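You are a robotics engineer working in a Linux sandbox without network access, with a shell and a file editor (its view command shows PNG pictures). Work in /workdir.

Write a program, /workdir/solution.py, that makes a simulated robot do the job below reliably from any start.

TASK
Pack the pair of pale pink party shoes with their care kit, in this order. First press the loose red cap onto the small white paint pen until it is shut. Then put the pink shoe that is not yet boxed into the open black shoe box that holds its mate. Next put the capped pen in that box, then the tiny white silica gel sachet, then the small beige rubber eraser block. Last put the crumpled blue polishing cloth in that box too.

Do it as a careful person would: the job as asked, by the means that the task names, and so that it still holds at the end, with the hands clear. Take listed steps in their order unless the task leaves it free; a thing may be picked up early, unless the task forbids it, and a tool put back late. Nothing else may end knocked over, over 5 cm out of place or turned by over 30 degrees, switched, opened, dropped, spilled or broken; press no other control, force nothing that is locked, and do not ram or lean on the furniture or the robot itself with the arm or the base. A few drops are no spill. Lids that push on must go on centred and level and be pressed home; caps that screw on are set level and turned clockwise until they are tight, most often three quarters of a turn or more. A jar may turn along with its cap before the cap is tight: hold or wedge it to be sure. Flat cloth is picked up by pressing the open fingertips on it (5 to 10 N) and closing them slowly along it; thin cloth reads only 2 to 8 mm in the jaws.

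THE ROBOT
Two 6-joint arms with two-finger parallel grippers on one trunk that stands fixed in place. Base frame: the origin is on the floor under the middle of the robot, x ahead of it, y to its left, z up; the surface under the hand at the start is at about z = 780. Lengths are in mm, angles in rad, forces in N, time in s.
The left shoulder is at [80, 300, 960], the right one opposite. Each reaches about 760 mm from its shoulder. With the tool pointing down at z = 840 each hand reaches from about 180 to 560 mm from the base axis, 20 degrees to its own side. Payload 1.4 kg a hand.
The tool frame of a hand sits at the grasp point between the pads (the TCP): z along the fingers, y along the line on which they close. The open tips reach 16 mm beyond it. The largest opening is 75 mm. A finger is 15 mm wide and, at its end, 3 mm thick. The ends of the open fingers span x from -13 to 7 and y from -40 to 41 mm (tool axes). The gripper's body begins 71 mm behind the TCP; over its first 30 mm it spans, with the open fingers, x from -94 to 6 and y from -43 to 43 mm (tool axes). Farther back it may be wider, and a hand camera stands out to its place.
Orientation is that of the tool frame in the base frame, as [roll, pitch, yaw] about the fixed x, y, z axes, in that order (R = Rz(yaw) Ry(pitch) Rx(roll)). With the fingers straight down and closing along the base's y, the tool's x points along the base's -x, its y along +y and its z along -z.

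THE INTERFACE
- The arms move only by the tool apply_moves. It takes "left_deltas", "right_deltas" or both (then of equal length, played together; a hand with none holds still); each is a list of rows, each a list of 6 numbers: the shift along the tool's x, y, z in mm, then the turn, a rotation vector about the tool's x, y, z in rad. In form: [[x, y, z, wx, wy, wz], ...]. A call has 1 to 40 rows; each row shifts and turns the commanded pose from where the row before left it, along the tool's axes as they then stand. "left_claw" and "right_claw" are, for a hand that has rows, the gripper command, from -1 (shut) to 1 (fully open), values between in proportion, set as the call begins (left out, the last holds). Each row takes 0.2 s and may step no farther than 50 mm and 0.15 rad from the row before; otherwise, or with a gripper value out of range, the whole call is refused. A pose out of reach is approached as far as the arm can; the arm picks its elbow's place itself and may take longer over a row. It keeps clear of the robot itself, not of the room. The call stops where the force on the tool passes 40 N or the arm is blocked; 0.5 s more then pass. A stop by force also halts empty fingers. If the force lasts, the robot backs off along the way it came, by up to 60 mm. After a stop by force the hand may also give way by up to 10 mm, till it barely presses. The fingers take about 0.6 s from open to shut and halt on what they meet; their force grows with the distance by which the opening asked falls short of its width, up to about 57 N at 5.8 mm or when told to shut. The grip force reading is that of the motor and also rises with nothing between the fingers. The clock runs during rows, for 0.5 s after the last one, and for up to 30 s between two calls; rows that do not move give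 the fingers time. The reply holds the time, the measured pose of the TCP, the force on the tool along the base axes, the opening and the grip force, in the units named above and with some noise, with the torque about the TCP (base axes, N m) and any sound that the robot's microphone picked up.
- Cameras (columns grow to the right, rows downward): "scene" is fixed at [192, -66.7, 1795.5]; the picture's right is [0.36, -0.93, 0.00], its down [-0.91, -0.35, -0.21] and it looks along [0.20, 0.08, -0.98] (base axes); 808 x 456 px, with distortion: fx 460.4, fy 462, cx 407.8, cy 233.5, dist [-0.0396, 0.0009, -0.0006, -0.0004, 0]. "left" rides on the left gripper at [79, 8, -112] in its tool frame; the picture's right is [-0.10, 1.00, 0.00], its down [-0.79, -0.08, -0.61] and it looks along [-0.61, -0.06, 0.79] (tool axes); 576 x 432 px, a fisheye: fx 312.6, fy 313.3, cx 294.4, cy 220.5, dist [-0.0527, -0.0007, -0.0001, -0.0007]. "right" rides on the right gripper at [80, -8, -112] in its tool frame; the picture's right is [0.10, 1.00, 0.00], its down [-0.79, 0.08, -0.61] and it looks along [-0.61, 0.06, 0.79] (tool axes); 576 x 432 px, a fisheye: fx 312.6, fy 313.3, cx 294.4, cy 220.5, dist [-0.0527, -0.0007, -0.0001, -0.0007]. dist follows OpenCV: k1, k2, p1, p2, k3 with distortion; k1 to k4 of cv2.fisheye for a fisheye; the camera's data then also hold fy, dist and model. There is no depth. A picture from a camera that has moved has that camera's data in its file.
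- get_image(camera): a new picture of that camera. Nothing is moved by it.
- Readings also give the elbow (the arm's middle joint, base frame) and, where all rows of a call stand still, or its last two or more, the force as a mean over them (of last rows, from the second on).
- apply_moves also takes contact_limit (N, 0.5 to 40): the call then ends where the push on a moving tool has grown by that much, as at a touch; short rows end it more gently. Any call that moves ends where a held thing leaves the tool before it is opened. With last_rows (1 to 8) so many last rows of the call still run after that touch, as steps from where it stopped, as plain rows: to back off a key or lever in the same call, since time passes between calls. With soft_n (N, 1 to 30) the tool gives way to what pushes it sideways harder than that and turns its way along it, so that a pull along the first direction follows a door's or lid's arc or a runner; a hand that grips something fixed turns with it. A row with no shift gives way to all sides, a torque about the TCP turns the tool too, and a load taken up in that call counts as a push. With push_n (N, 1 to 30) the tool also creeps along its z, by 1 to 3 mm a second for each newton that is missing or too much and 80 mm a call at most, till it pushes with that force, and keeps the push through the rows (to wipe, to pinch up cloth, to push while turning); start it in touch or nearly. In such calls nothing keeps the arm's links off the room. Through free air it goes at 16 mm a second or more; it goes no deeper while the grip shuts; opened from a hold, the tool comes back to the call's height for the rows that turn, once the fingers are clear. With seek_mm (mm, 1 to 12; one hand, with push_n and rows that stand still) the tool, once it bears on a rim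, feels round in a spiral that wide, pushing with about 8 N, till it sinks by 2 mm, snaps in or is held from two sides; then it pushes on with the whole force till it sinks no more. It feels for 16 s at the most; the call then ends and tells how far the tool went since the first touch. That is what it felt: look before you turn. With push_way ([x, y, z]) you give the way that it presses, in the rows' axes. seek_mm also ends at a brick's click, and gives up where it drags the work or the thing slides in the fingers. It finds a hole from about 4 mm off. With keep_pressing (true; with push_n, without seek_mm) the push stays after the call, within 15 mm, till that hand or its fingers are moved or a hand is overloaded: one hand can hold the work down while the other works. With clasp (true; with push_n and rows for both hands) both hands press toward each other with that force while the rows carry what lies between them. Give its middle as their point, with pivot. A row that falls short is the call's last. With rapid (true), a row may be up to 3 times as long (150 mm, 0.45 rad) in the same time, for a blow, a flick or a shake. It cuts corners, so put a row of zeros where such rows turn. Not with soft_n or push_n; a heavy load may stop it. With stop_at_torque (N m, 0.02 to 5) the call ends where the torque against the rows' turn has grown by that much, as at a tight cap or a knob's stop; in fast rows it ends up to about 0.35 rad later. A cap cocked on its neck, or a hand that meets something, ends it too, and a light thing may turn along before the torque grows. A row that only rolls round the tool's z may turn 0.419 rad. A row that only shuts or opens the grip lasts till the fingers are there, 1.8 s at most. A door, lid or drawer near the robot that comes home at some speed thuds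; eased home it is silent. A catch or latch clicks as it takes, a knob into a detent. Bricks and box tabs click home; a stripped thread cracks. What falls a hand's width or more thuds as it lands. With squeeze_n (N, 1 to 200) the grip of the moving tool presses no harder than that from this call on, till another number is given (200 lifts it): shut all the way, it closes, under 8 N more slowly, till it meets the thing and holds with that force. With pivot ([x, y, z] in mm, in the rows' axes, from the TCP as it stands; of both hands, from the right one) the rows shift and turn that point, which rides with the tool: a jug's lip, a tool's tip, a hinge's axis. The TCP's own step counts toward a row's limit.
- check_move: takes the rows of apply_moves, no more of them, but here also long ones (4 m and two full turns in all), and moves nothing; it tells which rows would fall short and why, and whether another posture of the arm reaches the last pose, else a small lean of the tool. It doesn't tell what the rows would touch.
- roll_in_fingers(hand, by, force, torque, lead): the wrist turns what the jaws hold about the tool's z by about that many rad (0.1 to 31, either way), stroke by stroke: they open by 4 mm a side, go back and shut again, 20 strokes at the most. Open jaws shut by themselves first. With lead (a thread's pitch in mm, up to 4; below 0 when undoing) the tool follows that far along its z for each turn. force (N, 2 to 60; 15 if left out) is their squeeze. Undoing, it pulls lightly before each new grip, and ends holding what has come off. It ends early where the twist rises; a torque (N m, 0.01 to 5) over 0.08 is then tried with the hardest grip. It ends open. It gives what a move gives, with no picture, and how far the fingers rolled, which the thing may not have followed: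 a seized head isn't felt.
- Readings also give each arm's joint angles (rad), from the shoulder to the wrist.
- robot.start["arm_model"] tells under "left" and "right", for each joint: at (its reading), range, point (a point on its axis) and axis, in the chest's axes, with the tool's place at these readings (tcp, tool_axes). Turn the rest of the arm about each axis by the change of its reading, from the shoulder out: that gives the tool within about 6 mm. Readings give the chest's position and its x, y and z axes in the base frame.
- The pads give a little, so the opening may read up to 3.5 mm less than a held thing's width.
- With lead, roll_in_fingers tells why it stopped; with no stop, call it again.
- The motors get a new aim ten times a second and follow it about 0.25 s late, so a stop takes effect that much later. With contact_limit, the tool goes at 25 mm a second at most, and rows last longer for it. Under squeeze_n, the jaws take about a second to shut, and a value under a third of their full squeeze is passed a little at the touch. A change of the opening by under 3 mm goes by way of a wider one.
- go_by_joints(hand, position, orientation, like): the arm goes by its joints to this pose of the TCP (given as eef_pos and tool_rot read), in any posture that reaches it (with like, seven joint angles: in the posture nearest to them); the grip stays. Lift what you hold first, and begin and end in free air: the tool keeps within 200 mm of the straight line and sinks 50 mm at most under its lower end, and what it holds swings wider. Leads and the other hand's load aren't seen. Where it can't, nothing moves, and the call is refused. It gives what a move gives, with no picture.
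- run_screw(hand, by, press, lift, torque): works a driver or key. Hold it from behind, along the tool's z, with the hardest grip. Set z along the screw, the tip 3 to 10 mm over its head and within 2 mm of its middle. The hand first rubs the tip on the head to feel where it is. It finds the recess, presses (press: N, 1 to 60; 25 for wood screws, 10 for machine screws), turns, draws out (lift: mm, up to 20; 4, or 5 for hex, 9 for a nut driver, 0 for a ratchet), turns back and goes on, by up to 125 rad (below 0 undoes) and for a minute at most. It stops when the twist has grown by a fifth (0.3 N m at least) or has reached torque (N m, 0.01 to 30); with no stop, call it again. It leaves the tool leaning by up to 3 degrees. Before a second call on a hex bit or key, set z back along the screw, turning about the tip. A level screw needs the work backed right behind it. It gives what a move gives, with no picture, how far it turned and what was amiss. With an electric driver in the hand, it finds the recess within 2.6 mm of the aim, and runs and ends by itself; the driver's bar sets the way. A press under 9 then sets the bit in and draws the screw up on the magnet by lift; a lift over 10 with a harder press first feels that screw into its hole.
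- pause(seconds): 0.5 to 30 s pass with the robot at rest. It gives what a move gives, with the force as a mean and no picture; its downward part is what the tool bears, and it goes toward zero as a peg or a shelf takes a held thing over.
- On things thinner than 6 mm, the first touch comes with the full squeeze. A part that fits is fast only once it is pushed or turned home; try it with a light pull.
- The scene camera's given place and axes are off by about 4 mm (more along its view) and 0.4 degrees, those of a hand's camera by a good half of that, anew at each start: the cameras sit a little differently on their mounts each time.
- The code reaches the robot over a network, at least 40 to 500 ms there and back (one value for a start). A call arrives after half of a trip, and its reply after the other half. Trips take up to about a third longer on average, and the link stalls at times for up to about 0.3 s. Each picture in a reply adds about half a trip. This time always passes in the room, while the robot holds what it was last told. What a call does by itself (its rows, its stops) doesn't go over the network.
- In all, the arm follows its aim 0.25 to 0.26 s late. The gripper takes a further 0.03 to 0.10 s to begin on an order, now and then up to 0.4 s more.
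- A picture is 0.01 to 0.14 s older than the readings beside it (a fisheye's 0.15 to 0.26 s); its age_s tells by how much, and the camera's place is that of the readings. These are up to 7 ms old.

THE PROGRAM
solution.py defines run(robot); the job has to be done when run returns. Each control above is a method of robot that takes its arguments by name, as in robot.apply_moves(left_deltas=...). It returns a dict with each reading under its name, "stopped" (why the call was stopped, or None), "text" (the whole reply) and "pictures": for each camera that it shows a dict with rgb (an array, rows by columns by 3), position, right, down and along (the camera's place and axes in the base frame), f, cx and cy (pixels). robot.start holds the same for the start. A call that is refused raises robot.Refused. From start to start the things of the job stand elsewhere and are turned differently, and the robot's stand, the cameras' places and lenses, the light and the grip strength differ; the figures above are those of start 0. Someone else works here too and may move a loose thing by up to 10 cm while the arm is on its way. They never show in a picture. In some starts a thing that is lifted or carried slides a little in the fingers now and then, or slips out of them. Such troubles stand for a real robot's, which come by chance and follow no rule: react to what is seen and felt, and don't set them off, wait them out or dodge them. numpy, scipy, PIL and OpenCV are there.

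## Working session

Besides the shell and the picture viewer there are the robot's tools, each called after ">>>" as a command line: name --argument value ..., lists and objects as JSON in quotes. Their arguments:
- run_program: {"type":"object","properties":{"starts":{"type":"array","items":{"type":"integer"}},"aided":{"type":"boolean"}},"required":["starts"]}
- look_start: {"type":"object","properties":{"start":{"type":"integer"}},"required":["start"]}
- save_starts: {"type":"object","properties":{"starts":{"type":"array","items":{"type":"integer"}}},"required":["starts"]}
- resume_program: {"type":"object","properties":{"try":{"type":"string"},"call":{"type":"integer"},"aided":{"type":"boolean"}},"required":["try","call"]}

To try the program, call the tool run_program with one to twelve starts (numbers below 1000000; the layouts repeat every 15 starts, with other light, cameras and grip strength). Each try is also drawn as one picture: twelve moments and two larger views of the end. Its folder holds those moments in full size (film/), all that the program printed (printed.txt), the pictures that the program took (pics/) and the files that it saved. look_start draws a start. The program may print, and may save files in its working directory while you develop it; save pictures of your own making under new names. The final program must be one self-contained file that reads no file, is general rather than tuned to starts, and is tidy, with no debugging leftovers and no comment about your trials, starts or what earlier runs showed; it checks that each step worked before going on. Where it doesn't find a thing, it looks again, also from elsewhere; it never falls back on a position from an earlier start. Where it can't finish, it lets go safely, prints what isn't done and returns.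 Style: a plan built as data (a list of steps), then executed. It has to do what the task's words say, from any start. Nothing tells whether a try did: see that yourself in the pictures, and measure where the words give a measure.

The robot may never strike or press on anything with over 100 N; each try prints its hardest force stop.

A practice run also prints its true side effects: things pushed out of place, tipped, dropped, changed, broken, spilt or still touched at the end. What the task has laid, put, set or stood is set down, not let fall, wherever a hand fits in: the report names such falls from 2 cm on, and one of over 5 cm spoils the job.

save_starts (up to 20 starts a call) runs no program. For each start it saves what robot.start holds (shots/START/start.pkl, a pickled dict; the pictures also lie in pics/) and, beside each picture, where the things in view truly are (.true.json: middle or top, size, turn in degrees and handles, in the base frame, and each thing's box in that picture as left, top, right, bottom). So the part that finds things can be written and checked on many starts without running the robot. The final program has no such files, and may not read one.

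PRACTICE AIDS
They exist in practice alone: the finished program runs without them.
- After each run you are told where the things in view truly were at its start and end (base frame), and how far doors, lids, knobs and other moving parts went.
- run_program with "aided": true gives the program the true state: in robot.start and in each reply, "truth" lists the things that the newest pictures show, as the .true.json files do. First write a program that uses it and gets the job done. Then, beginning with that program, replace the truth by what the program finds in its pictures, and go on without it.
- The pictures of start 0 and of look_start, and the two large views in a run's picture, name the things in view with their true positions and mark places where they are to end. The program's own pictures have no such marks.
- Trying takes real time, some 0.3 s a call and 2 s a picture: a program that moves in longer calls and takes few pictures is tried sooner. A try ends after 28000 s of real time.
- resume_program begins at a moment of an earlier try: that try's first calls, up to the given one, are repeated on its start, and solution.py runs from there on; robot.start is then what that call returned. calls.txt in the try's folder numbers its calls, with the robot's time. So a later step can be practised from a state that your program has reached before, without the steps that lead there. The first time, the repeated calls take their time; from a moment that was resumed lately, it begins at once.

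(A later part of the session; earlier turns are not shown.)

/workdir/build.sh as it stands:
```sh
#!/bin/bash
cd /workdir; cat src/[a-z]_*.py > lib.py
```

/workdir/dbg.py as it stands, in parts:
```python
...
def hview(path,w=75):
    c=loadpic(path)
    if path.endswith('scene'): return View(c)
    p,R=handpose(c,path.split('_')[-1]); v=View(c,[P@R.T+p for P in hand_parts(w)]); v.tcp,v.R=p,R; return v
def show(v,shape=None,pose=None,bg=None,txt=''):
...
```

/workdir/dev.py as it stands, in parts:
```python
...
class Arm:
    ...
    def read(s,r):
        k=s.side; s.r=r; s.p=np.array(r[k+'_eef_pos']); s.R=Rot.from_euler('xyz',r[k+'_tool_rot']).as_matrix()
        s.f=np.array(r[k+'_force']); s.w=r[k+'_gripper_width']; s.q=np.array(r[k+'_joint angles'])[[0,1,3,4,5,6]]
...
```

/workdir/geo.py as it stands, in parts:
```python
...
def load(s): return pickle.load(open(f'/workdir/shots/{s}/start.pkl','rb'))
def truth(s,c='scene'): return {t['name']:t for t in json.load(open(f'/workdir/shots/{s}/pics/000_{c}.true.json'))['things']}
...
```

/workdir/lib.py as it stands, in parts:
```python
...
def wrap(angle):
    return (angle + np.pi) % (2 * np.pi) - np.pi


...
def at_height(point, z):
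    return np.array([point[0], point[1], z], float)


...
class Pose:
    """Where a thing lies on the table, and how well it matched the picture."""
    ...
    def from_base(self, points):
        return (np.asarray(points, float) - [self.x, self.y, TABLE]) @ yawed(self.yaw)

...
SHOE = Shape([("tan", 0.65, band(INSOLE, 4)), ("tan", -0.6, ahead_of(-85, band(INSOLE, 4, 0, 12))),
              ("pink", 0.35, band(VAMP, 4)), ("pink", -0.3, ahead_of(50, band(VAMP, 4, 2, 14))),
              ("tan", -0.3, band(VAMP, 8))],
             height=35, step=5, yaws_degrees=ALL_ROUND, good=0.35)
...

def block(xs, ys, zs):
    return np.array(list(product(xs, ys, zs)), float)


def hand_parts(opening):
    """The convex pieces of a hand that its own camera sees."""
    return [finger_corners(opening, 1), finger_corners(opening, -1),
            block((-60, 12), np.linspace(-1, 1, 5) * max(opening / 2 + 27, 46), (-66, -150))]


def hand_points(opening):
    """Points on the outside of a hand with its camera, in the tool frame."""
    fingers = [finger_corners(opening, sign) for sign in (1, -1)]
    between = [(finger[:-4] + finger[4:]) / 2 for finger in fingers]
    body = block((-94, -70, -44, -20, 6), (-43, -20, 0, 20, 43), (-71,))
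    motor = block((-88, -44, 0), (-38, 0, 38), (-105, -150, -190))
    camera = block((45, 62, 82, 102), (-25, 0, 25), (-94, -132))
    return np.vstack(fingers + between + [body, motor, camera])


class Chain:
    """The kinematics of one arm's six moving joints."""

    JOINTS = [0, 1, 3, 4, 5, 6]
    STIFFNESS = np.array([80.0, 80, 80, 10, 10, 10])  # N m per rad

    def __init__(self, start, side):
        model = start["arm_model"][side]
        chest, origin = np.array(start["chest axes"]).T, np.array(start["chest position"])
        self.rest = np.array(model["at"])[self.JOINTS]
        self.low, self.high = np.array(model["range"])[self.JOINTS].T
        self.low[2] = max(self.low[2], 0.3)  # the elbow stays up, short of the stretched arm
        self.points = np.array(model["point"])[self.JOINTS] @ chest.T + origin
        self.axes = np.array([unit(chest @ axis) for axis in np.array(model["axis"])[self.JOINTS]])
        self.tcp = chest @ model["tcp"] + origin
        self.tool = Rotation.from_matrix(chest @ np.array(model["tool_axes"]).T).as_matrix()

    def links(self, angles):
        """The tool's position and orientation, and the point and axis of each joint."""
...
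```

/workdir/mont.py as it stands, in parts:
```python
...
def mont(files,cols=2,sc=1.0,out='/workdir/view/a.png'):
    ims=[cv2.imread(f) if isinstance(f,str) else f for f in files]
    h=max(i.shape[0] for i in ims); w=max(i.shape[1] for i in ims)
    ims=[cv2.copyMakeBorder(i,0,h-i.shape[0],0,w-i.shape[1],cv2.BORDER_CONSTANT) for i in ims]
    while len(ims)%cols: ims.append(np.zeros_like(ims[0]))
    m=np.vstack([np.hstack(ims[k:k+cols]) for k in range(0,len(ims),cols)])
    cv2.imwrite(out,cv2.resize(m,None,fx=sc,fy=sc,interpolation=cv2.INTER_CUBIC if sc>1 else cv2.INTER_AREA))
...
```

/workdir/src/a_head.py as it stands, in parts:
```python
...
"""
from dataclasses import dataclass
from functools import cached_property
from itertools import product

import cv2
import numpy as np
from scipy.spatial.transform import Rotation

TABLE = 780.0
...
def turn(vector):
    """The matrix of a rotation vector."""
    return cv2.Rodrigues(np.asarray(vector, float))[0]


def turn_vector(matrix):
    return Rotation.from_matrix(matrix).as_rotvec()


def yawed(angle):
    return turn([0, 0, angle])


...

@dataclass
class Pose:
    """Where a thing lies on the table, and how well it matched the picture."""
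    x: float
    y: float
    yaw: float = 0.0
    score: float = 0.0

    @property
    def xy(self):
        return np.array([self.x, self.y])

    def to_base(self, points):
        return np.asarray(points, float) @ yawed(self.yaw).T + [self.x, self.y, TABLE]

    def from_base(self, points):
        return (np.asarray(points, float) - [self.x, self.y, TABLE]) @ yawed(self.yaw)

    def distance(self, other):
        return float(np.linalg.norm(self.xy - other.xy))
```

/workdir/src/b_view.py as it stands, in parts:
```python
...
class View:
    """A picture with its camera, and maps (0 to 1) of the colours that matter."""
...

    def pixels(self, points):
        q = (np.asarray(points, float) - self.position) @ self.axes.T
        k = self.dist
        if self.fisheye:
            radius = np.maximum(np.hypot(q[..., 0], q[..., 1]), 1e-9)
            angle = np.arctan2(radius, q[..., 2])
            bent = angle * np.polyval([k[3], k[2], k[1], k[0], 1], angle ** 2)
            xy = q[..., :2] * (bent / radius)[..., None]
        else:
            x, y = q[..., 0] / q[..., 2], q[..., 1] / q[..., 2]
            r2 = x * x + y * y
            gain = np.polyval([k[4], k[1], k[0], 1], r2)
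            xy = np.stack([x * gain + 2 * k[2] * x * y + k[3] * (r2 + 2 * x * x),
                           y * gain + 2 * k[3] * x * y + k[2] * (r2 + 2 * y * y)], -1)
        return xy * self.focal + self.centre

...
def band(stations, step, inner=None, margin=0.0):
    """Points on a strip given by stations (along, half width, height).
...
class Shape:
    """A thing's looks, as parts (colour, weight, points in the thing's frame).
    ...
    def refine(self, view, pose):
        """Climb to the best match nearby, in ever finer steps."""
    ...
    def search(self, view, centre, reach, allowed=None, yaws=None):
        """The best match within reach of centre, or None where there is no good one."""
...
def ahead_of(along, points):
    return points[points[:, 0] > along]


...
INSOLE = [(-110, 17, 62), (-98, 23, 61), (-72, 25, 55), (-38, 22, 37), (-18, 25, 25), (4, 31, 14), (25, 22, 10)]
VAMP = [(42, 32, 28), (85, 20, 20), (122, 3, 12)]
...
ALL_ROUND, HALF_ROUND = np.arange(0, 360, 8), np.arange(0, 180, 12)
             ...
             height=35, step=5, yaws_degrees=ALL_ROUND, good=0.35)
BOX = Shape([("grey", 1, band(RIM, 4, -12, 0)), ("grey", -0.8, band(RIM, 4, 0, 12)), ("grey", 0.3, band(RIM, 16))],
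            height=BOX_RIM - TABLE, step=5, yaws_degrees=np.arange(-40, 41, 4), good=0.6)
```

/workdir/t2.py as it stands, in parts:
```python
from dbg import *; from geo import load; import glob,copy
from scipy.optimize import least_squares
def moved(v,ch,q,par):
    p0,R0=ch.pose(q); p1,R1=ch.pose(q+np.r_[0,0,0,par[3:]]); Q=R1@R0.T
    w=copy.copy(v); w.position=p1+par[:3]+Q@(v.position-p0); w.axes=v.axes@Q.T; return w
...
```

View /workdir/view/a.png

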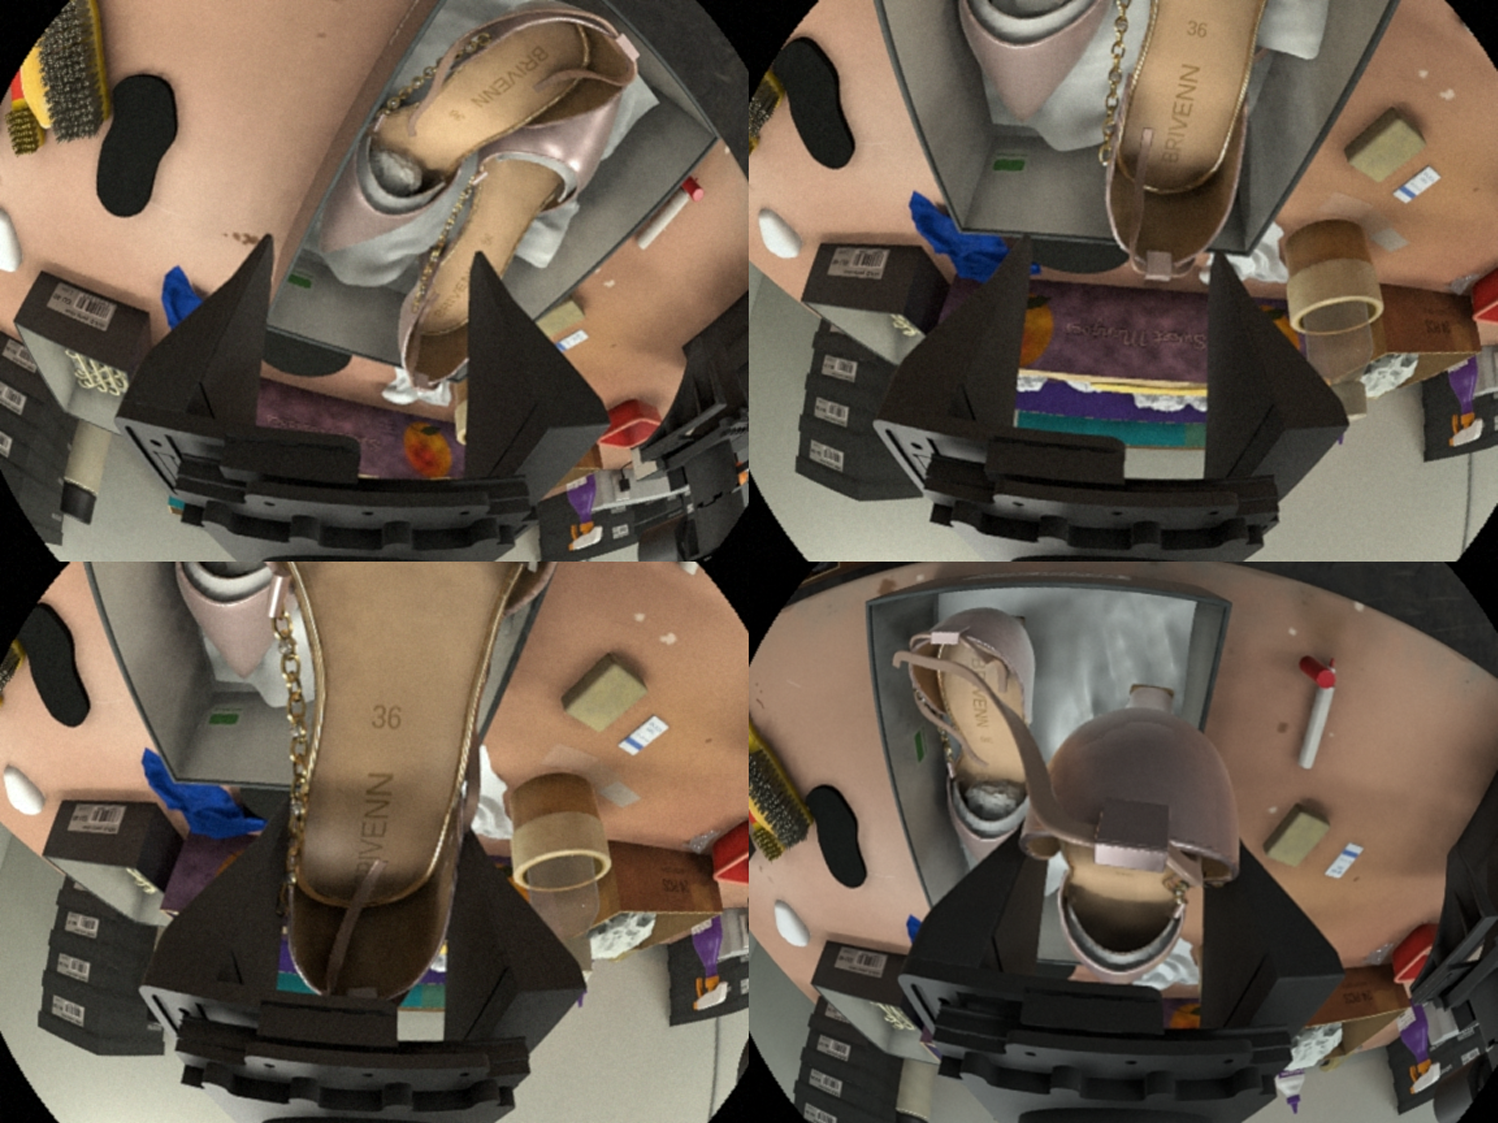

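```bash
cd /workdir; for r in 007 008 009 010; do echo == $r; cat runs/${r}_start1/solution.py; cut -c1-260 runs/${r}_start1/printed.txt | tail -32; done
```

```text
== 007
import sys; sys.path.insert(0,'/workdir')
from dev import *; from vis import *
J=[.014,.016,.016,.02,.02,.02]
def run(robot):
    L=Arm(robot,'left'); R=Arm(robot,'right')
    v=View(robot.start['pictures']['scene']); sc,p,an=find_pen(v,np.array([400,180.]),120); _,cap=find_cap(v,p,80)
    L.move([400,290,930],DOWN)
    for h in(90,40):
        L.move(p+[0,0,10+h],Rz(np.degrees(an)+180)@DOWN,claw=-.1); L.jitter(J); L.say('pen')
        c,T=pic(robot,'left'); sc,p,an=find_pen(View(c),p,25); print(sc,p,np.degrees(an),T.get('paint pen'))
    L.move(p+[0,0,22],Rz(np.degrees(an)+180)@DOWN); L.jitter(J)
    L.move(p+[0,0,-4],step=4); L.say('touch'); L.move([p[0],p[1],L.p[2]-1]); L.say('rest'); pic(robot,'left')
    L.grip(0,6); L.say('shut'); pic(robot,'left')
    L.move(L.cp+[0,0,60],step=10); L.say('up');c,T=pic(robot,'left'); print(T.get('paint pen'),T.get('pen cap'))
    L.move([430,290,930]);
    RC=Rz(40)@Ry(-25)@DOWN
    R.move([400,-300,960],DOWN); R.swing(cap+[-10,-20,170],RC,claw=-.1)
    for h in(90,35):
        R.move(cap+[0,0,12+h]); R.jitter(J); R.say('cap')
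        c,T=pic(robot,'right'); sc,cap=find_cap(View(c),cap,30); print(sc,cap,find_cap(View(c),cap,30,True),T.get('pen cap'))
    R.move(cap+[0,0,12]+RC[:,0]*3,step=8); R.jitter(J); R.say('at'); pic(robot,'right')
    R.grip(0,8,squeeze_n=20); R.grip(0,3,squeeze_n=200); R.say('shut'); c,T=pic(robot,'right'); print(T.get('pen cap'))
    R.move(R.cp+[0,0,40]);R.move(R.cp+[-10,-20,110]); c,T=pic(robot,'right'); print(T.get('pen cap')); R.say('up')
    M=np.array([410,170,950.]); az,el,sl,sr,th=245,36,30,-65,25
    a=Rz(az)@Ry(-el)@[1,0,0]
    fr=lambda sp: rotm(a*np.radians(sp))@unit(np.cross(a,[0,0,1.]))
    y=fr(sl); RL=np.c_[a,y,np.cross(a,y)]; y=fr(sr); RR=np.c_[np.cross(y,-a),y,-a]@Ry(-th)
    R.swing(M+130*a,RR); L.swing(M-45*a-10*RL[:,2],RL); L.jitter(J); L.say('mate')
    for d in(70,40):
        R.move(M+d*a); R.jitter(J); R.say('mate')
        pic(robot,'left'); c,T=pic(robot,'right'); print(T.get('paint pen'),T.get('pen cap'))
    pic(robot,'scene')
pen left t 6.2 p [342.5 139.2 885.9] err [-0.3 -0.4 -0.1] rot [-0.04  0.11 -0.08] dq [ 1.  2. -1.  1.  0.  1.] f [ 0.7 -0.1 -0.1] w 34.0 0.0
0.992790162563324 [344.  139.4 786. ] 184.1 {'name': 'paint pen', 'centre': [345.0, 138.0, 786.0], 'size': [12.0, 12.0, 91.0], 'yaw': -88.0, 'tilt': 90, 'foot_top_z': [779.0, 793.0]}
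pen left t 10.2 p [342.6 139.9 835.3] err [-1.4  0.5 -0.7] rot [0.19 0.24 0.  ] dq [1. 0. 4. 0. 2. 1.] f [ 0.  -0.2 -0.6] w 34.0 0.1
0.9895952343940735 [345.8 139.8 786. ] 184.1 {'name': 'paint pen', 'centre': [345.0, 138.0, 786.0], 'size': [12.0, 12.0, 91.0], 'yaw': -88.0, 'tilt': 90, 'foot_top_z': [779.0, 793.0]}
touch left t 16.1 p [348.4 138.8 796. ] err [ 2.6 -1.  14. ] rot [-0.29 -0.42 -0.23] dq [  0. -30. -19.  39.   0.  -3.] f [-0.8  0.2  7.5] w 34.0 0.0
rest left t 17.1 p [348.  138.5 796.5] err [ 2.2 -1.3  1.5] rot [-0.29 -0.42 -0.23] dq [ 0. -3. -6. -1.  0. -3.] f [-0.7 -0.1  0.5] w 34.0 0.0
shut left t 19.2 p [347.3 138.9 797. ] err [ 1.5 -0.9  2. ] rot [-0.08 -0.23 -0.28] dq [ 0. -3. -6.  3.  0. -3.] f [-0.8  0.   0.6] w 11.2 57.4
up left t 21.2 p [343.4 141.3 849.6] err [-2.4  1.5 -5.4] rot [ 0.53  1.07 -0.29] dq [-2. 17.  2.  0.  0. -5.] f [-0.3  0.3 -1.8] w 11.2 57.3
{'name': 'paint pen', 'centre': [340.0, 140.0, 839.0], 'size': [12.0, 12.0, 91.0], 'yaw': -110.0, 'tilt': 88, 'foot_top_z': [831.0, 847.0]} {'name': 'pen cap', 'centre': [310.0, 121.0, 796.0], 'size': [16.0, 14.0, 32.0], 'yaw': -90.0, 'tilt': 0, 'foot_top_z': 
cap right t 32.9 p [306.2 123.2 897.4] err [-1.1  -0.62 -0.6 ] rot [-0.26  0.18  0.05] dq [ 1.  1. -0.  3.  0. -0.] f [ 0.6  1.  -0.6] w 34.0 0.1
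0.9544940514708699 [317.89 112.87 796.  ] (np.float64(0.9620960033316331), array([320.36, 114.71, 791.92])) {'name': 'pen cap', 'centre': [310.0, 121.0, 796.0], 'size': [16.0, 14.0, 32.0], 'yaw': -90.0, 'tilt': 0, 'foot_top_z': [780.0, 812.0]}
cap right t 36.6 p [318.8 112.6 845.7] err [ 0.91 -0.27  2.7 ] rot [ 0.2  -0.11 -0.16] dq [-3. -6. -1.  1. -1. -1.] f [1.2 2.2 0.2] w 34.0 0.0
0.9630515389152013 [317.02 116.36 796.  ] (np.float64(0.9724966882970889), array([318.59, 117.94, 793.92])) {'name': 'pen cap', 'centre': [310.0, 121.0, 796.0], 'size': [16.0, 14.0, 32.0], 'yaw': -90.0, 'tilt': 0, 'foot_top_z': [780.0, 812.0]}
at right t 40.9 p [316.4 113.3 806. ] err [ 1.46 -1.31 -0.73] rot [-0.04 -0.08  0.05] dq [-4.  1. -0. -2.  1. -3.] f [-3.6 -4.8  0.2] w 34.0 0.1
shut right t 45.9 p [315.3 113.9 806.5] err [ 0.36 -0.71 -0.23] rot [-0.19 -0.06  0.23] dq [-1.  1. -3.  4. -1. -5.] f [-1.1 -2.5 -0.6] w 12.8 56.3
{'name': 'pen cap', 'centre': [313.0, 119.0, 797.0], 'size': [16.0, 14.0, 32.0], 'yaw': -96.0, 'tilt': 1, 'foot_top_z': [781.0, 813.0]}
{'name': 'pen cap', 'centre': [302.0, 101.0, 939.0], 'size': [16.0, 14.0, 32.0], 'yaw': -96.0, 'tilt': 1, 'foot_top_z': [923.0, 955.0]}
up right t 48.7 p [305.8  93.3 949.1] err [ 0.86 -1.31 -7.63] rot [-1.06  0.56  0.28] dq [-4. 18. -3.  3. -2. -7.] f [-0.6 -0.8 -1.4] w 12.8 57.3
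mate left t 60.3 p [422.4 209.3 928.3] err [-0.61 -0.42 -2.26] rot [ 0.02  0.55 -0.19] dq [ 3.  9. -2.  4.  3. -2.] f [ 1.2  0.6 -0.8] w 11.2 57.1
mate right t 63.9 p [385.6 117.6 990. ] err [-0.47 -1.07 -1.14] rot [-0.2   0.15  0.06] dq [-1.  0.  2.  3. -1. -1.] f [-2.3 -3.8 -1.4] w 12.8 57.5
{'name': 'paint pen', 'centre': [420.0, 201.0, 925.0], 'size': [12.0, 12.0, 91.0], 'yaw': -67.0, 'tilt': 54, 'foot_top_z': [891.0, 959.0]} {'name': 'pen cap', 'centre': [380.0, 124.0, 991.0], 'size': [16.0, 14.0, 32.0], 'yaw': -147.0, 'tilt': 54, 'foot_top_z':
mate right t 67.5 p [396.9 139.  974. ] err [ 0.58 -1.67  0.49] rot [-0.15  0.05  0.01] dq [-3. -3. -1.  5. -2. -2.] f [-4.6 -6.8 -1.8] w 12.8 56.9
{'name': 'paint pen', 'centre': [420.0, 201.0, 925.0], 'size': [12.0, 12.0, 91.0], 'yaw': -67.0, 'tilt': 54, 'foot_top_z': [891.0, 959.0]} {'name': 'pen cap', 'centre': [392.0, 145.0, 975.0], 'size': [16.0, 14.0, 32.0], 'yaw': -147.0, 'tilt': 54, 'foot_top_z':
== 008
import sys; sys.path.insert(0,'/workdir')
from dev import *; from vis import *
import pickle
def run(robot):
    print(robot.start.keys())
    st=pickle.load(open('/workdir/shots/1/start.pkl','rb')); r=robot.pause(seconds=.5)
    robot.start={**r,'arm_model':st['arm_model']}
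    L=Arm(robot,'left'); R=Arm(robot,'right')
    M=np.array([410,170,950.]); az,el,sl,sr,th=245,36,30,-65,25
    a=Rz(az)@Ry(-el)@[1,0,0]
    R0=R.R; p0=R.p
    R.move(p0+30*a)
    # left camera looks into the mouth
    pl,RL=L.p,L.R
    L.move(pl-60*a+45*RL[:,2]); pic(robot,'left')
    L.move(pl-90*a+75*RL[:,2],RL@Ry(25)); L.say('look'); pic(robot,'left')
    L.move(pl-60*a,RL)
    rng=np.random.default_rng(0); D=[]
    for A in (L,R):
        q0=A.chain.ik(A.cp,A.cR,A.q)
        for i in range(14):
            q=q0+rng.uniform(-.05,.05,6); A.play([A.chain.fk(q)]*2); r=robot.pause(seconds=1); A.read(r)
            D.append(np.r_[A.q-q,wrench(A)]); print(A.side,np.round(D[-1][:6]*1000),D[-1][6:])
    np.save('D.npy',D)
dict_keys(['stopped', 'text', 't', 'left_eef_pos', 'left_tool_rot', 'left_force', 'left_moment', 'left_gripper_width', 'left_gripper_force', 'left_joint angles', 'left_elbow', 'right_eef_pos', 'right_tool_rot', 'right_force', 'right_moment', 'right_gripper_wid
look left t 73.0 p [496.  225.6 878.8] err [25.43  0.69 56.01] rot [  2.59 -10.26  -0.58] dq [  12. -134.  -46.  -13.    5.    7.] f [-7.3 -6.2 15.9] w 11.2 56.9
left [-7.  6. 11. -1. -7. -9.] [-0.26  0.69  0.54  0.1   0.29 -0.07]
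left [ -3. -24.   9. -18.  -5.  10.] [ 0.05 -0.5  -0.25  0.07 -0.26  0.06]
left [-3. -1. 12. -6. -3.  1.] [-1.1   0.07 -0.73 -0.52  0.28  0.05]
left [  4. -18.  10.  -3.   7.  -0.] [ 0.82 -0.11  0.7   0.49 -0.18 -0.09]
Traceback (most recent call last):
  File "solution.py", line 22, in run
    q=q0+rng.uniform(-.05,.05,6); A.play([A.chain.fk(q)]*2); r=robot.pause(seconds=1); A.read(r)
                                  ~~~~~~^^^^^^^^^^^^^^^^^^^
  File "/workdir/dev.py", line 23, in play
    r=s.robot.apply_moves(**a,**kw); s.read(r)
Refused: row 1 steps farther than a row can; nothing moved
== 009
import sys; sys.path.insert(0,'/workdir')
from dev import *; from vis import *
def run(robot):
    L=Arm(robot,'left'); R=Arm(robot,'right')
    a=Rz(245)@Ry(-36)@[1,0,0]
    R0=R.R; p0=R.p
    R.move(p0+25*L.R[:,2]+5*a,rotm(L.R[:,1]*np.radians(-35))@R0); pic(robot,'left'); R.move(p0,R0); R.jitter(J6)
    ax=np.array([np.sin(np.radians(25)),0,np.cos(np.radians(25))])
    st=dict(nib=np.array([45,0,10.]),cap_axis=ax,mouth=np.array([-3,0,0])+ax*25,shift=np.zeros(3))
    for g in(14,10,6,3,3):
        off,w,aL=gauge(robot,L,R,st)
        m=R.p+R.R@st['mouth']; Rn=rotm(-w)@R.R
        R.move(m-off+g*aL-Rn@st['mouth'],Rn); R.jitter(np.array(J6)*.8); R.say()
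    off,w,aL=gauge(robot,L,R,st)
    for i in range(5):
        r=R.move(R.cp-8*aL,step=2); R.say('in'); L.read(r); L.say('   '); print([l for l in r['text'].split('\n') if not l.startswith(('left','right','chest'))]); tell(robot)
scores [ 0.82 22.54  0.88 16.07  0.84 22.21  0.5  41.03] gap 9.0 dL -1.92 dR -2.74 angL -1.0 angR 4.2
 right t 85.1 p [397.4 147.8 964.8] err [-1.51  2.06 -0.59] rot [0.31 0.08 0.06] dq [ 4.  4. -0. -5.  2.  5.] f [-0.8 -0.4  1.4] w 12.8 57.2
scores [ 0.81 22.44  0.82 16.75  0.76 21.88  0.52 39.9 ] gap 6.0 dL -2.13 dR 1.07 angL -0.3 angR -0.1
 right t 88.8 p [398.4 148.3 960.9] err [-2.5  -0.47 -2.01] rot [-0.14  0.19  0.17] dq [ 2. -2.  8. -3. -2.  2.] f [-0.7 -1.4  0.1] w 12.8 56.7
scores [ 0.82 22.49  0.76 15.19  0.77 22.54  0.19 42.23] gap 2.9 dL -4.03 dR -1.33 angL 1.4 angR -0.7
 right t 92.5 p [400.5 150.2 964.5] err [-0.64  1.26  1.28] rot [ 0.36 -0.31  0.28] dq [  1.  -1.   3. -12.  -4.  -2.] f [ 0.3 -0.3  1.6] w 12.8 57.0
scores [ 0.83 22.49  0.76 16.33  0.75 22.89  0.53 40.22] gap 3.2 dL 1.00 dR 1.19 angL -0.7 angR -0.5
in right t 94.6 p [401.6 153.1 958.9] err [-2.22 -1.7   0.42] rot [ 0.09 -0.12  0.4 ] dq [ -0. -10.  14.  -7.  -5.  -2.] f [-3.  -4.   0.8] w 12.8 57.2
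    left t 94.6 p [422.4 209.5 928.8] err [-0.1  0.1  0.5] rot [ 0.08 -0.09 -0.02] dq [-0. -3. -0.  1.  2. -1.] f [ 1.4  1.1 -1. ] w 11.2 56.9
['t: 94.6']
  truth {'name': 'paint pen', 'centre': [420.0, 201.0, 926.0], 'size': [12.0, 12.0, 91.0], 'yaw': -67.0, 'tilt': 54, 'foot_top_z': [892.0, 959.0]} {'name': 'pen cap', 'centre': [398.0, 158.0, 960.0], 'size': [16.0, 14.0, 32.0], 'yaw': -149.0, 'tilt': 56, 'foot
  dist 59.06775770248944
in right t 96.5 p [404.2 157.6 955.3] err [-2.29 -3.07  1.56] rot [ 0.01 -0.06  0.45] dq [ -1. -15.  17.  -3.  -8.  -3.] f [-4.  -5.5  0.6] w 12.8 56.6
    left t 96.5 p [422.8 210.1 928.1] err [ 0.3  0.7 -0.2] rot [ 0.36 -0.17  0.06] dq [-0. -3. -0. -1.  7. -1.] f [ 2.5  0.2 -1.2] w 11.2 57.1
['t: 96.5']
  truth {'name': 'paint pen', 'centre': [421.0, 202.0, 925.0], 'size': [12.0, 12.0, 91.0], 'yaw': -66.0, 'tilt': 54, 'foot_top_z': [891.0, 959.0]} {'name': 'pen cap', 'centre': [401.0, 162.0, 956.0], 'size': [16.0, 14.0, 32.0], 'yaw': -149.0, 'tilt': 56, 'foot
  dist 54.415071441651165
in right t 98.5 p [407.5 162.8 952.4] err [-1.67 -3.73  3.4 ] rot [ 0.09 -0.12  0.28] dq [ -4. -21.  18.  -2.  -8.  -4.] f [-3.5 -4.8  2. ] w 12.8 57.1
    left t 98.5 p [425.4 213.9 925.6] err [ 2.9  4.5 -2.7] rot [ 1.44 -0.71  0.49] dq [ -5.  -3.  -0. -13.  25.  -1.] f [ 1.7  1.5 -1.7] w 11.2 56.9
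['t: 98.5']
  truth {'name': 'paint pen', 'centre': [424.0, 207.0, 922.0], 'size': [12.0, 12.0, 91.0], 'yaw': -65.0, 'tilt': 55, 'foot_top_z': [889.0, 955.0]} {'name': 'pen cap', 'centre': [405.0, 167.0, 953.0], 'size': [16.0, 14.0, 32.0], 'yaw': -149.0, 'tilt': 56, 'foot
  dist 54.055527006958314
in right t 100.5 p [410.5 170.9 947.3] err [-1.34 -1.49  3.04] rot [ 0.2 -0.2  0.5] dq [ -3. -11.  11.  -6. -11.  -5.] f [-2.2 -3.4  0.6] w 12.8 57.1
    left t 100.5 p [425.1 213.7 925.7] err [ 2.6  4.3 -2.6] rot [ 1.36 -0.62  0.57] dq [ -5.  -3.  -0. -11.  23.  -1.] f [ 0.9  1.1 -1.6] w 11.2 56.4
['t: 100.5']
  truth {'name': 'paint pen', 'centre': [423.0, 207.0, 922.0], 'size': [12.0, 12.0, 91.0], 'yaw': -65.0, 'tilt': 55, 'foot_top_z': [889.0, 956.0]} {'name': 'pen cap', 'centre': [408.0, 175.0, 948.0], 'size': [16.0, 14.0, 32.0], 'yaw': -149.0, 'tilt': 56, 'foot
  dist 43.87482193696061
in right t 102.4 p [413.5 175.2 944.8] err [-1.02 -3.05  5.28] rot [ 0.29 -0.41  0.46] dq [ -5. -20.  17.  -5.  -9.  -6.] f [-4.8 -7.   1.8] w 12.8 56.9
    left t 102.4 p [427.3 215.9 924.5] err [ 4.8  6.5 -3.8] rot [ 2.13 -1.12  0.79] dq [ -7.  -3.  -0. -21.  35.  -1.] f [ 2.2  1.9 -1.2] w 11.2 57.0
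['t: 102.4']
  truth {'name': 'paint pen', 'centre': [426.0, 210.0, 921.0], 'size': [12.0, 12.0, 91.0], 'yaw': -64.0, 'tilt': 56, 'foot_top_z': [888.0, 954.0]} {'name': 'pen cap', 'centre': [411.0, 179.0, 945.0], 'size': [16.0, 14.0, 32.0], 'yaw': -149.0, 'tilt': 56, 'foot
  dist 41.97618372363071
== 010
import sys; sys.path.insert(0,'/workdir')
from dev import *; from vis import *
def run(robot):
    L=Arm(robot,'left'); R=Arm(robot,'right')
    L.cp=L.p-[4.8,6.5,-3.8]; L.cR=rotm(-np.radians([2.13,-1.12,.79]))@L.R
    R.cp=R.p-[-1.02,-3.05,5.28]; R.cR=rotm(-np.radians([.29,-.41,.46]))@R.R
    a=L.R[:,0]; at=L.p+L.R@[25,0,10]; ql,qr=L.q.copy(),R.q.copy(); pl,Rl,pr,Rr=L.p,L.R,R.p,R.R
    F0=3
    for F in(6,9,12,16,20,25,30,0):
        Fs=list(np.linspace(F0,F,5 if F else 14)[1:])+[F,F]; F0=F
        r=both(robot,L,R,[L.chain.fk(lean(L,ql,a*f,at)) for f in Fs],[R.chain.fk(lean(R,qr,-a*f,at)) for f in Fs])
        print(F,extra(r),'L',L.p-pl,np.degrees(rotv(L.R@Rl.T)),L.f@a,'R',R.p-pr,np.degrees(rotv(R.R@Rr.T)),R.f@a,'d',np.linalg.norm(L.p-R.p)); tell(robot)
        if r['stopped']: break
    print(r.keys())
6 [] L [-0.7 -1.2  0.8] [-0.3   0.03 -0.05] -7.114859215317194 R [-1.   0.4 -0.5] [-0.01  0.15  0.39] 6.33768459269423 d 46.14704757619929
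  truth {'name': 'paint pen', 'centre': [426.0, 209.0, 921.0], 'size': [12.0, 12.0, 91.0], 'yaw': -64.0, 'tilt': 56, 'foot_top_z': [888.0, 954.0]} {'name': 'pen cap', 'centre': [411.0, 179.0, 945.0], 'size': [16.0, 14.0, 32.0], 'yaw': -149.0, 'tilt': 56, 'foot
  dist 41.24318125460256
9 ['heard: snap'] L [-1.8 -2.3  1.5] [-0.56  0.15 -0.28] -7.685961319632746 R [-1.5  0.8 -1. ] [-0.16  0.26  0.43] 10.265058434133266 d 44.18257575108086
  truth {'name': 'paint pen', 'centre': [425.0, 209.0, 921.0], 'size': [12.0, 12.0, 91.0], 'yaw': -64.0, 'tilt': 56, 'foot_top_z': [889.0, 954.0]} {'name': 'pen cap', 'centre': [411.0, 179.0, 945.0], 'size': [16.0, 14.0, 32.0], 'yaw': -149.0, 'tilt': 56, 'foot
  dist 40.890096600521744
12 [] L [-1.6 -2.8  2.6] [-0.72  0.07 -0.3 ] -12.70388987641051 R [-1.4  1.  -0.7] [-0.08  0.05  0.45] 12.088542084288921 d 43.29133862564199
  truth {'name': 'paint pen', 'centre': [426.0, 209.0, 922.0], 'size': [12.0, 12.0, 91.0], 'yaw': -64.0, 'tilt': 56, 'foot_top_z': [890.0, 955.0]} {'name': 'pen cap', 'centre': [411.0, 179.0, 945.0], 'size': [16.0, 14.0, 32.0], 'yaw': -149.0, 'tilt': 56, 'foot
  dist 40.66939881532551
16 [] L [-2.  -3.3  2.8] [-0.91 -0.06 -0.34] -16.036715072609503 R [-1.8  1.2 -1.1] [-0.09  0.2   0.61] 15.161626490651663 d 42.45291509425472
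  truth {'name': 'paint pen', 'centre': [426.0, 209.0, 922.0], 'size': [12.0, 12.0, 91.0], 'yaw': -64.0, 'tilt': 56, 'foot_top_z': [890.0, 955.0]} {'name': 'pen cap', 'centre': [411.0, 179.0, 945.0], 'size': [16.0, 14.0, 32.0], 'yaw': -149.0, 'tilt': 57, 'foot
  dist 40.66939881532551
20 [] L [-1.9 -3.7  4.5] [-1.01 -0.27 -0.75] -19.142691047217273 R [-2.   1.8 -0.7] [0.03 0.05 0.74] 20.685960290357237 d 41.19720864330495
  truth {'name': 'paint pen', 'centre': [426.0, 210.0, 923.0], 'size': [12.0, 12.0, 91.0], 'yaw': -64.0, 'tilt': 56, 'foot_top_z': [891.0, 956.0]} {'name': 'pen cap', 'centre': [411.0, 180.0, 946.0], 'size': [16.0, 14.0, 32.0], 'yaw': -149.0, 'tilt': 57, 'foot
  dist 40.66939881532551
25 [] L [-2.2 -4.8  4.7] [-1.33 -0.02 -0.64] -26.345146231159926 R [-2.7  1.9 -1.8] [-0.08  0.05  0.85] 23.516359526352428 d 39.83490931331462
  truth {'name': 'paint pen', 'centre': [426.0, 209.0, 923.0], 'size': [12.0, 12.0, 91.0], 'yaw': -64.0, 'tilt': 56, 'foot_top_z': [890.0, 955.0]} {'name': 'pen cap', 'centre': [412.0, 180.0, 946.0], 'size': [16.0, 14.0, 32.0], 'yaw': -149.0, 'tilt': 57, 'foot
  dist 39.57271787481876
30 [] L [-2.3 -5.6  5. ] [-1.47 -0.31 -0.82] -29.183415524208534 R [-2.7  2.6 -2.5] [-0.11  0.01  0.85] 29.359768858402905 d 38.15992662466739
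  truth {'name': 'paint pen', 'centre': [427.0, 210.0, 922.0], 'size': [12.0, 12.0, 91.0], 'yaw': -64.0, 'tilt': 56, 'foot_top_z': [890.0, 955.0]} {'name': 'pen cap', 'centre': [412.0, 180.0, 946.0], 'size': [16.0, 14.0, 32.0], 'yaw': -149.0, 'tilt': 57, 'foot
  dist 41.24318125460256
0 [] L [0.6 0.8 0.9] [ 0.1  -0.62  0.23] -2.681360773456985 R [1.4 0.4 0.1] [ 0.19 -0.14  0.11] 0.918564932092433 d 47.75615143622861
  truth {'name': 'paint pen', 'centre': [426.0, 210.0, 922.0], 'size': [12.0, 12.0, 91.0], 'yaw': -64.0, 'tilt': 56, 'foot_top_z': [890.0, 954.0]} {'name': 'pen cap', 'centre': [411.0, 180.0, 945.0], 'size': [16.0, 14.0, 32.0], 'yaw': -149.0, 'tilt': 57, 'foot
  dist 40.66939881532551
dict_keys(['stopped', 'text', 't', 'left_eef_pos', 'left_tool_rot', 'left_force', 'left_mean force', 'left_moment', 'left_gripper_width', 'left_gripper_force', 'left_joint angles', 'left_elbow', 'right_eef_pos', 'right_tool_rot', 'right_force', 'right_mean for
```

```bash
cd /workdir; cat > t5.py <<'E'
from dbg import *; from geo import truth
ims=[]
for s,f in ((0,'runs/013_start0/pics/000_right'),(0,'runs/013_start0/pics/006_right'),(0,'runs/013_start0/pics/010_right'),(1,'runs/013_start1/pics/000_right'),(1,'runs/013_start1/pics/006_right'),(1,'runs/013_start1/pics/010_right')):
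    v=hview(f); t=truth(s)['right party shoe']; p0=Pose(*t['centre'][:2],np.radians(t['yaw']+90)); SHOE.good=-9
    a=SHOE.refine(v,p0); b=SHOE.search(v,p0.xy,110)
    print(f,v.tcp,[(round(p.score,2),p0.from_base(at_height(p.xy,780))[:2],round(np.degrees(wrap(p.yaw-p0.yaw)),1)) for p in(a,b)]); ims.append(show(v,SHOE,a))
mont(ims,3,1)
E
python3 t5.py
```

```text
runs/013_start0/pics/000_right [ 397.21 -300.48  884.82] [(0.56, array([-7.69, -1.84]), np.float64(4.7)), (0.56, array([-0.51,  1.3 ]), np.float64(5.3))]
runs/013_start0/pics/006_right [ 410.15 -184.7   908.78] [(0.32, array([ 7.42, -1.28]), np.float64(-4.7)), (0.32, array([ 7.09, -5.01]), np.float64(-7.0))]
runs/013_start0/pics/010_right [ 411.44 -185.12  840.48] [(0.23, array([-0.62,  0.05]), np.float64(2.0)), (0.24, array([-102.55,    3.95]), np.float64(179.5))]
runs/013_start1/pics/000_right [ 394.4  -299.22  884.8 ] [(0.69, array([-2.67, -5.11]), np.float64(-3.1)), (0.69, array([-2.67, -5.11]), np.float64(-3.0))]
runs/013_start1/pics/006_right [ 295.12 -201.84  910.5 ] [(0.52, array([ -3. , -14.8]), np.float64(0.0)), (0.52, array([ -3. , -14.8]), np.float64(0.1))]
runs/013_start1/pics/010_right [ 295.7  -201.64  840.13] [(0.31, array([ -4.36, -14.48]), np.float64(6.7)), (0.29, array([ -4.31, -11.9 ]), np.float64(158.6))]
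```

View /workdir/view/a.png

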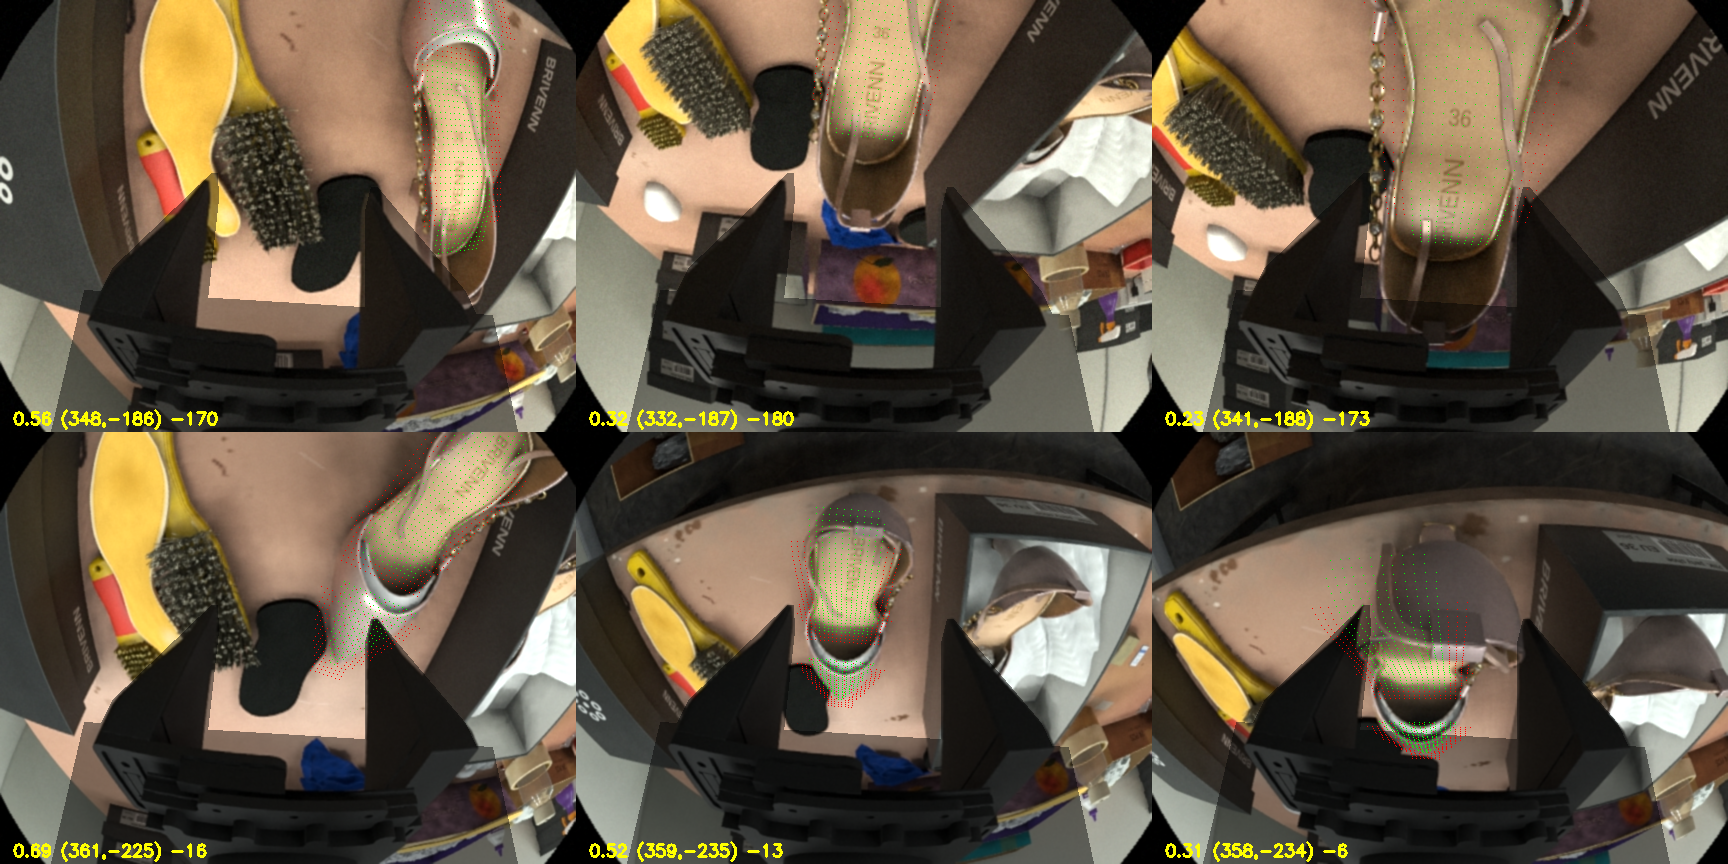

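```bash
cd /workdir; python3 - <<'E'
import re
s=open('src/a_head.py').read()
s=s.replace('''from dataclasses import dataclass
from functools import cached_property
from itertools import product
''','''import copy
import heapq
from dataclasses import dataclass
from functools import cached_property
from itertools import product
''').replace('''from scipy.spatial.transform import Rotation
''','''from scipy.optimize import least_squares
from scipy.spatial.transform import Rotation
''')
s=s.replace('''@dataclass
class Pose:''','''def block(xs, ys, zs):
    return np.array(list(product(xs, ys, zs)), float)


@dataclass(frozen=True)
class Frame:
    """A place with an orientation."""
    position: np.ndarray
    rotation: np.ndarray

    def __matmul__(self, other):
        return Frame(self.to_base(other.position), self.rotation @ other.rotation)

    @property
    def inverse(self):
        return Frame(-self.position @ self.rotation, self.rotation.T)

    def to_base(self, points):
        return np.asarray(points, float) @ self.rotation.T + self.position

    def shifted(self, by):
        return Frame(self.position + by, self.rotation)

    def turned(self, vector, pivot):
        change = turn(vector)
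        return Frame(pivot + change @ (self.position - pivot), change @ self.rotation)


def straight(first, last, step=30.0):
    """The frames on a straight way, without the first."""
    shift, swing = last.position - first.position, turn_vector(first.rotation.T @ last.rotation)
    count = int(max(np.linalg.norm(shift) / step, np.linalg.norm(swing) / 0.11)) + 1
    return [Frame(first.position + shift * part, first.rotation @ turn(swing * part))
            for part in np.arange(1, count + 1) / count]


@dataclass
class Pose:''')
s=s.replace('''    def to_base(self, points):
        return np.asarray(points, float) @ yawed(self.yaw).T + [self.x, self.y, TABLE]

    def from_base(self, points):
        return (np.asarray(points, float) - [self.x, self.y, TABLE]) @ yawed(self.yaw)
''','''    @property
    def frame(self):
        return Frame(at_height(self.xy, TABLE), yawed(self.yaw))

    def to_base(self, points):
        return self.frame.to_base(points)

    def from_base(self, points):
        return self.frame.inverse.to_base(points)
''')
open('src/a_head.py','w').write(s)

s=open('src/b_view.py').read()
s=s.replace('''    def pixels(self, points):
''','''    def carried(self, old, new):
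        """This picture as if the hand that took it had been at the new frame instead of the old."""
        view, change = copy.copy(self), new @ old.inverse
        view.position, view.axes = change.to_base(self.position), self.axes @ change.rotation.T
        return view

    def pixels(self, points):
''')
s=s.replace('''BOX = Shape(''','''BOXED_SHOE = Shape([("tan", 0.75, band(INSOLE, 4)), ("tan", -0.6, ahead_of(-85, band(INSOLE, 4, 0, 12))),
                    ("tan", -0.4, band(VAMP, 6)), ("grey", -0.25, band(VAMP, 6)),
                    ("grey", 0.25, ahead_of(50, band(VAMP, 4, 2, 14)))],
                   height=35, step=5, yaws_degrees=ALL_ROUND, good=0.25)
BOX = Shape(''')
open('src/b_view.py','w').write(s)
E
./build.sh; cat > t6.py <<'E'
from dbg import *; from geo import load,truth
r=[];ims=[]
def crop(v,im,box):
    c=v.pixels(box.to_base([0,0,40])).astype(int); return cv2.resize(im[c[1]-90:c[1]+90,c[0]-80:c[0]+80],None,fx=2,fy=2)
BOXED_SHOE.good=-9
for s in range(60):
    v=View(load(s)['pictures']['scene']); box=BOX.search(v,np.array([430,-30.]),160)
    inside=lambda P,m=0:(abs(box.from_base(P)[...,:2])<[30,60]).all(-1)
    p=BOXED_SHOE.search(v,box.xy,70,inside,box.yaw+np.radians([-16,-8,0,8,16,164,172,180,188,196]))
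    r.append([s,p.score,*box.from_base(at_height(p.xy,780))[:2],np.degrees(wrap(p.yaw-box.yaw))])
    if s<5: ims.append(crop(v,show(v,BOXED_SHOE,p),box))
r=np.array(r); print(np.percentile(r,[0,5,50,95,100],axis=0))
for f in('013_start0/pics/045_scene','013_start1/pics/043_scene'):
    v=hview('runs/'+f); box=BOX.search(v,np.array([430,-30.]),160)
    for sg in(1,-1):
        inside=lambda P,m=0:(abs(box.from_base(P)[...,:2]-[0,sg*38])<[30,25]).all(-1)
        p=BOXED_SHOE.search(v,box.xy,70,inside,box.yaw+np.radians([-16,-8,0,8,16,164,172,180,188,196])); print(box,p); ims.append(crop(v,show(v,BOXED_SHOE,p),box))
mont(ims,5,1)
E
python3 t6.py
```

```text
[[  0.     0.37  -9.   -40.18  -8.25]
 [  2.95   0.52  -7.92 -38.87  -7.72]
 [ 29.5    0.57  -3.81 -36.31  -6.29]
 [ 56.05   0.64  -0.32 -31.96  -4.3 ]
 [ 59.     0.66   0.39 -30.25  -2.89]]
Pose(x=np.float64(404.375), y=np.float64(-0.625), yaw=np.float64(-0.028820535065908093), score=0.8877285122871399) Pose(x=np.float64(399.375), y=np.float64(36.875), yaw=np.float64(3.1152151694027133), score=0.6903386116027832)
Pose(x=np.float64(404.375), y=np.float64(-0.625), yaw=np.float64(-0.028820535065908093), score=0.8877285122871399) Pose(x=np.float64(401.875), y=np.float64(-36.25), yaw=np.float64(-0.182165204153526), score=0.6375783681869507)
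Pose(x=np.float64(409.375), y=np.float64(-45.625), yaw=np.float64(-0.08198527002772993), score=1.0155714750289917) Pose(x=np.float64(444.375), y=np.float64(-18.75), yaw=np.float64(-0.18045662340306112), score=0.5662689805030823)
Pose(x=np.float64(409.375), y=np.float64(-45.625), yaw=np.float64(-0.08198527002772993), score=1.0155714750289917) Pose(x=np.float64(399.375), y=np.float64(-86.875), yaw=np.float64(-0.13930163661884576), score=0.6250547766685486)
```

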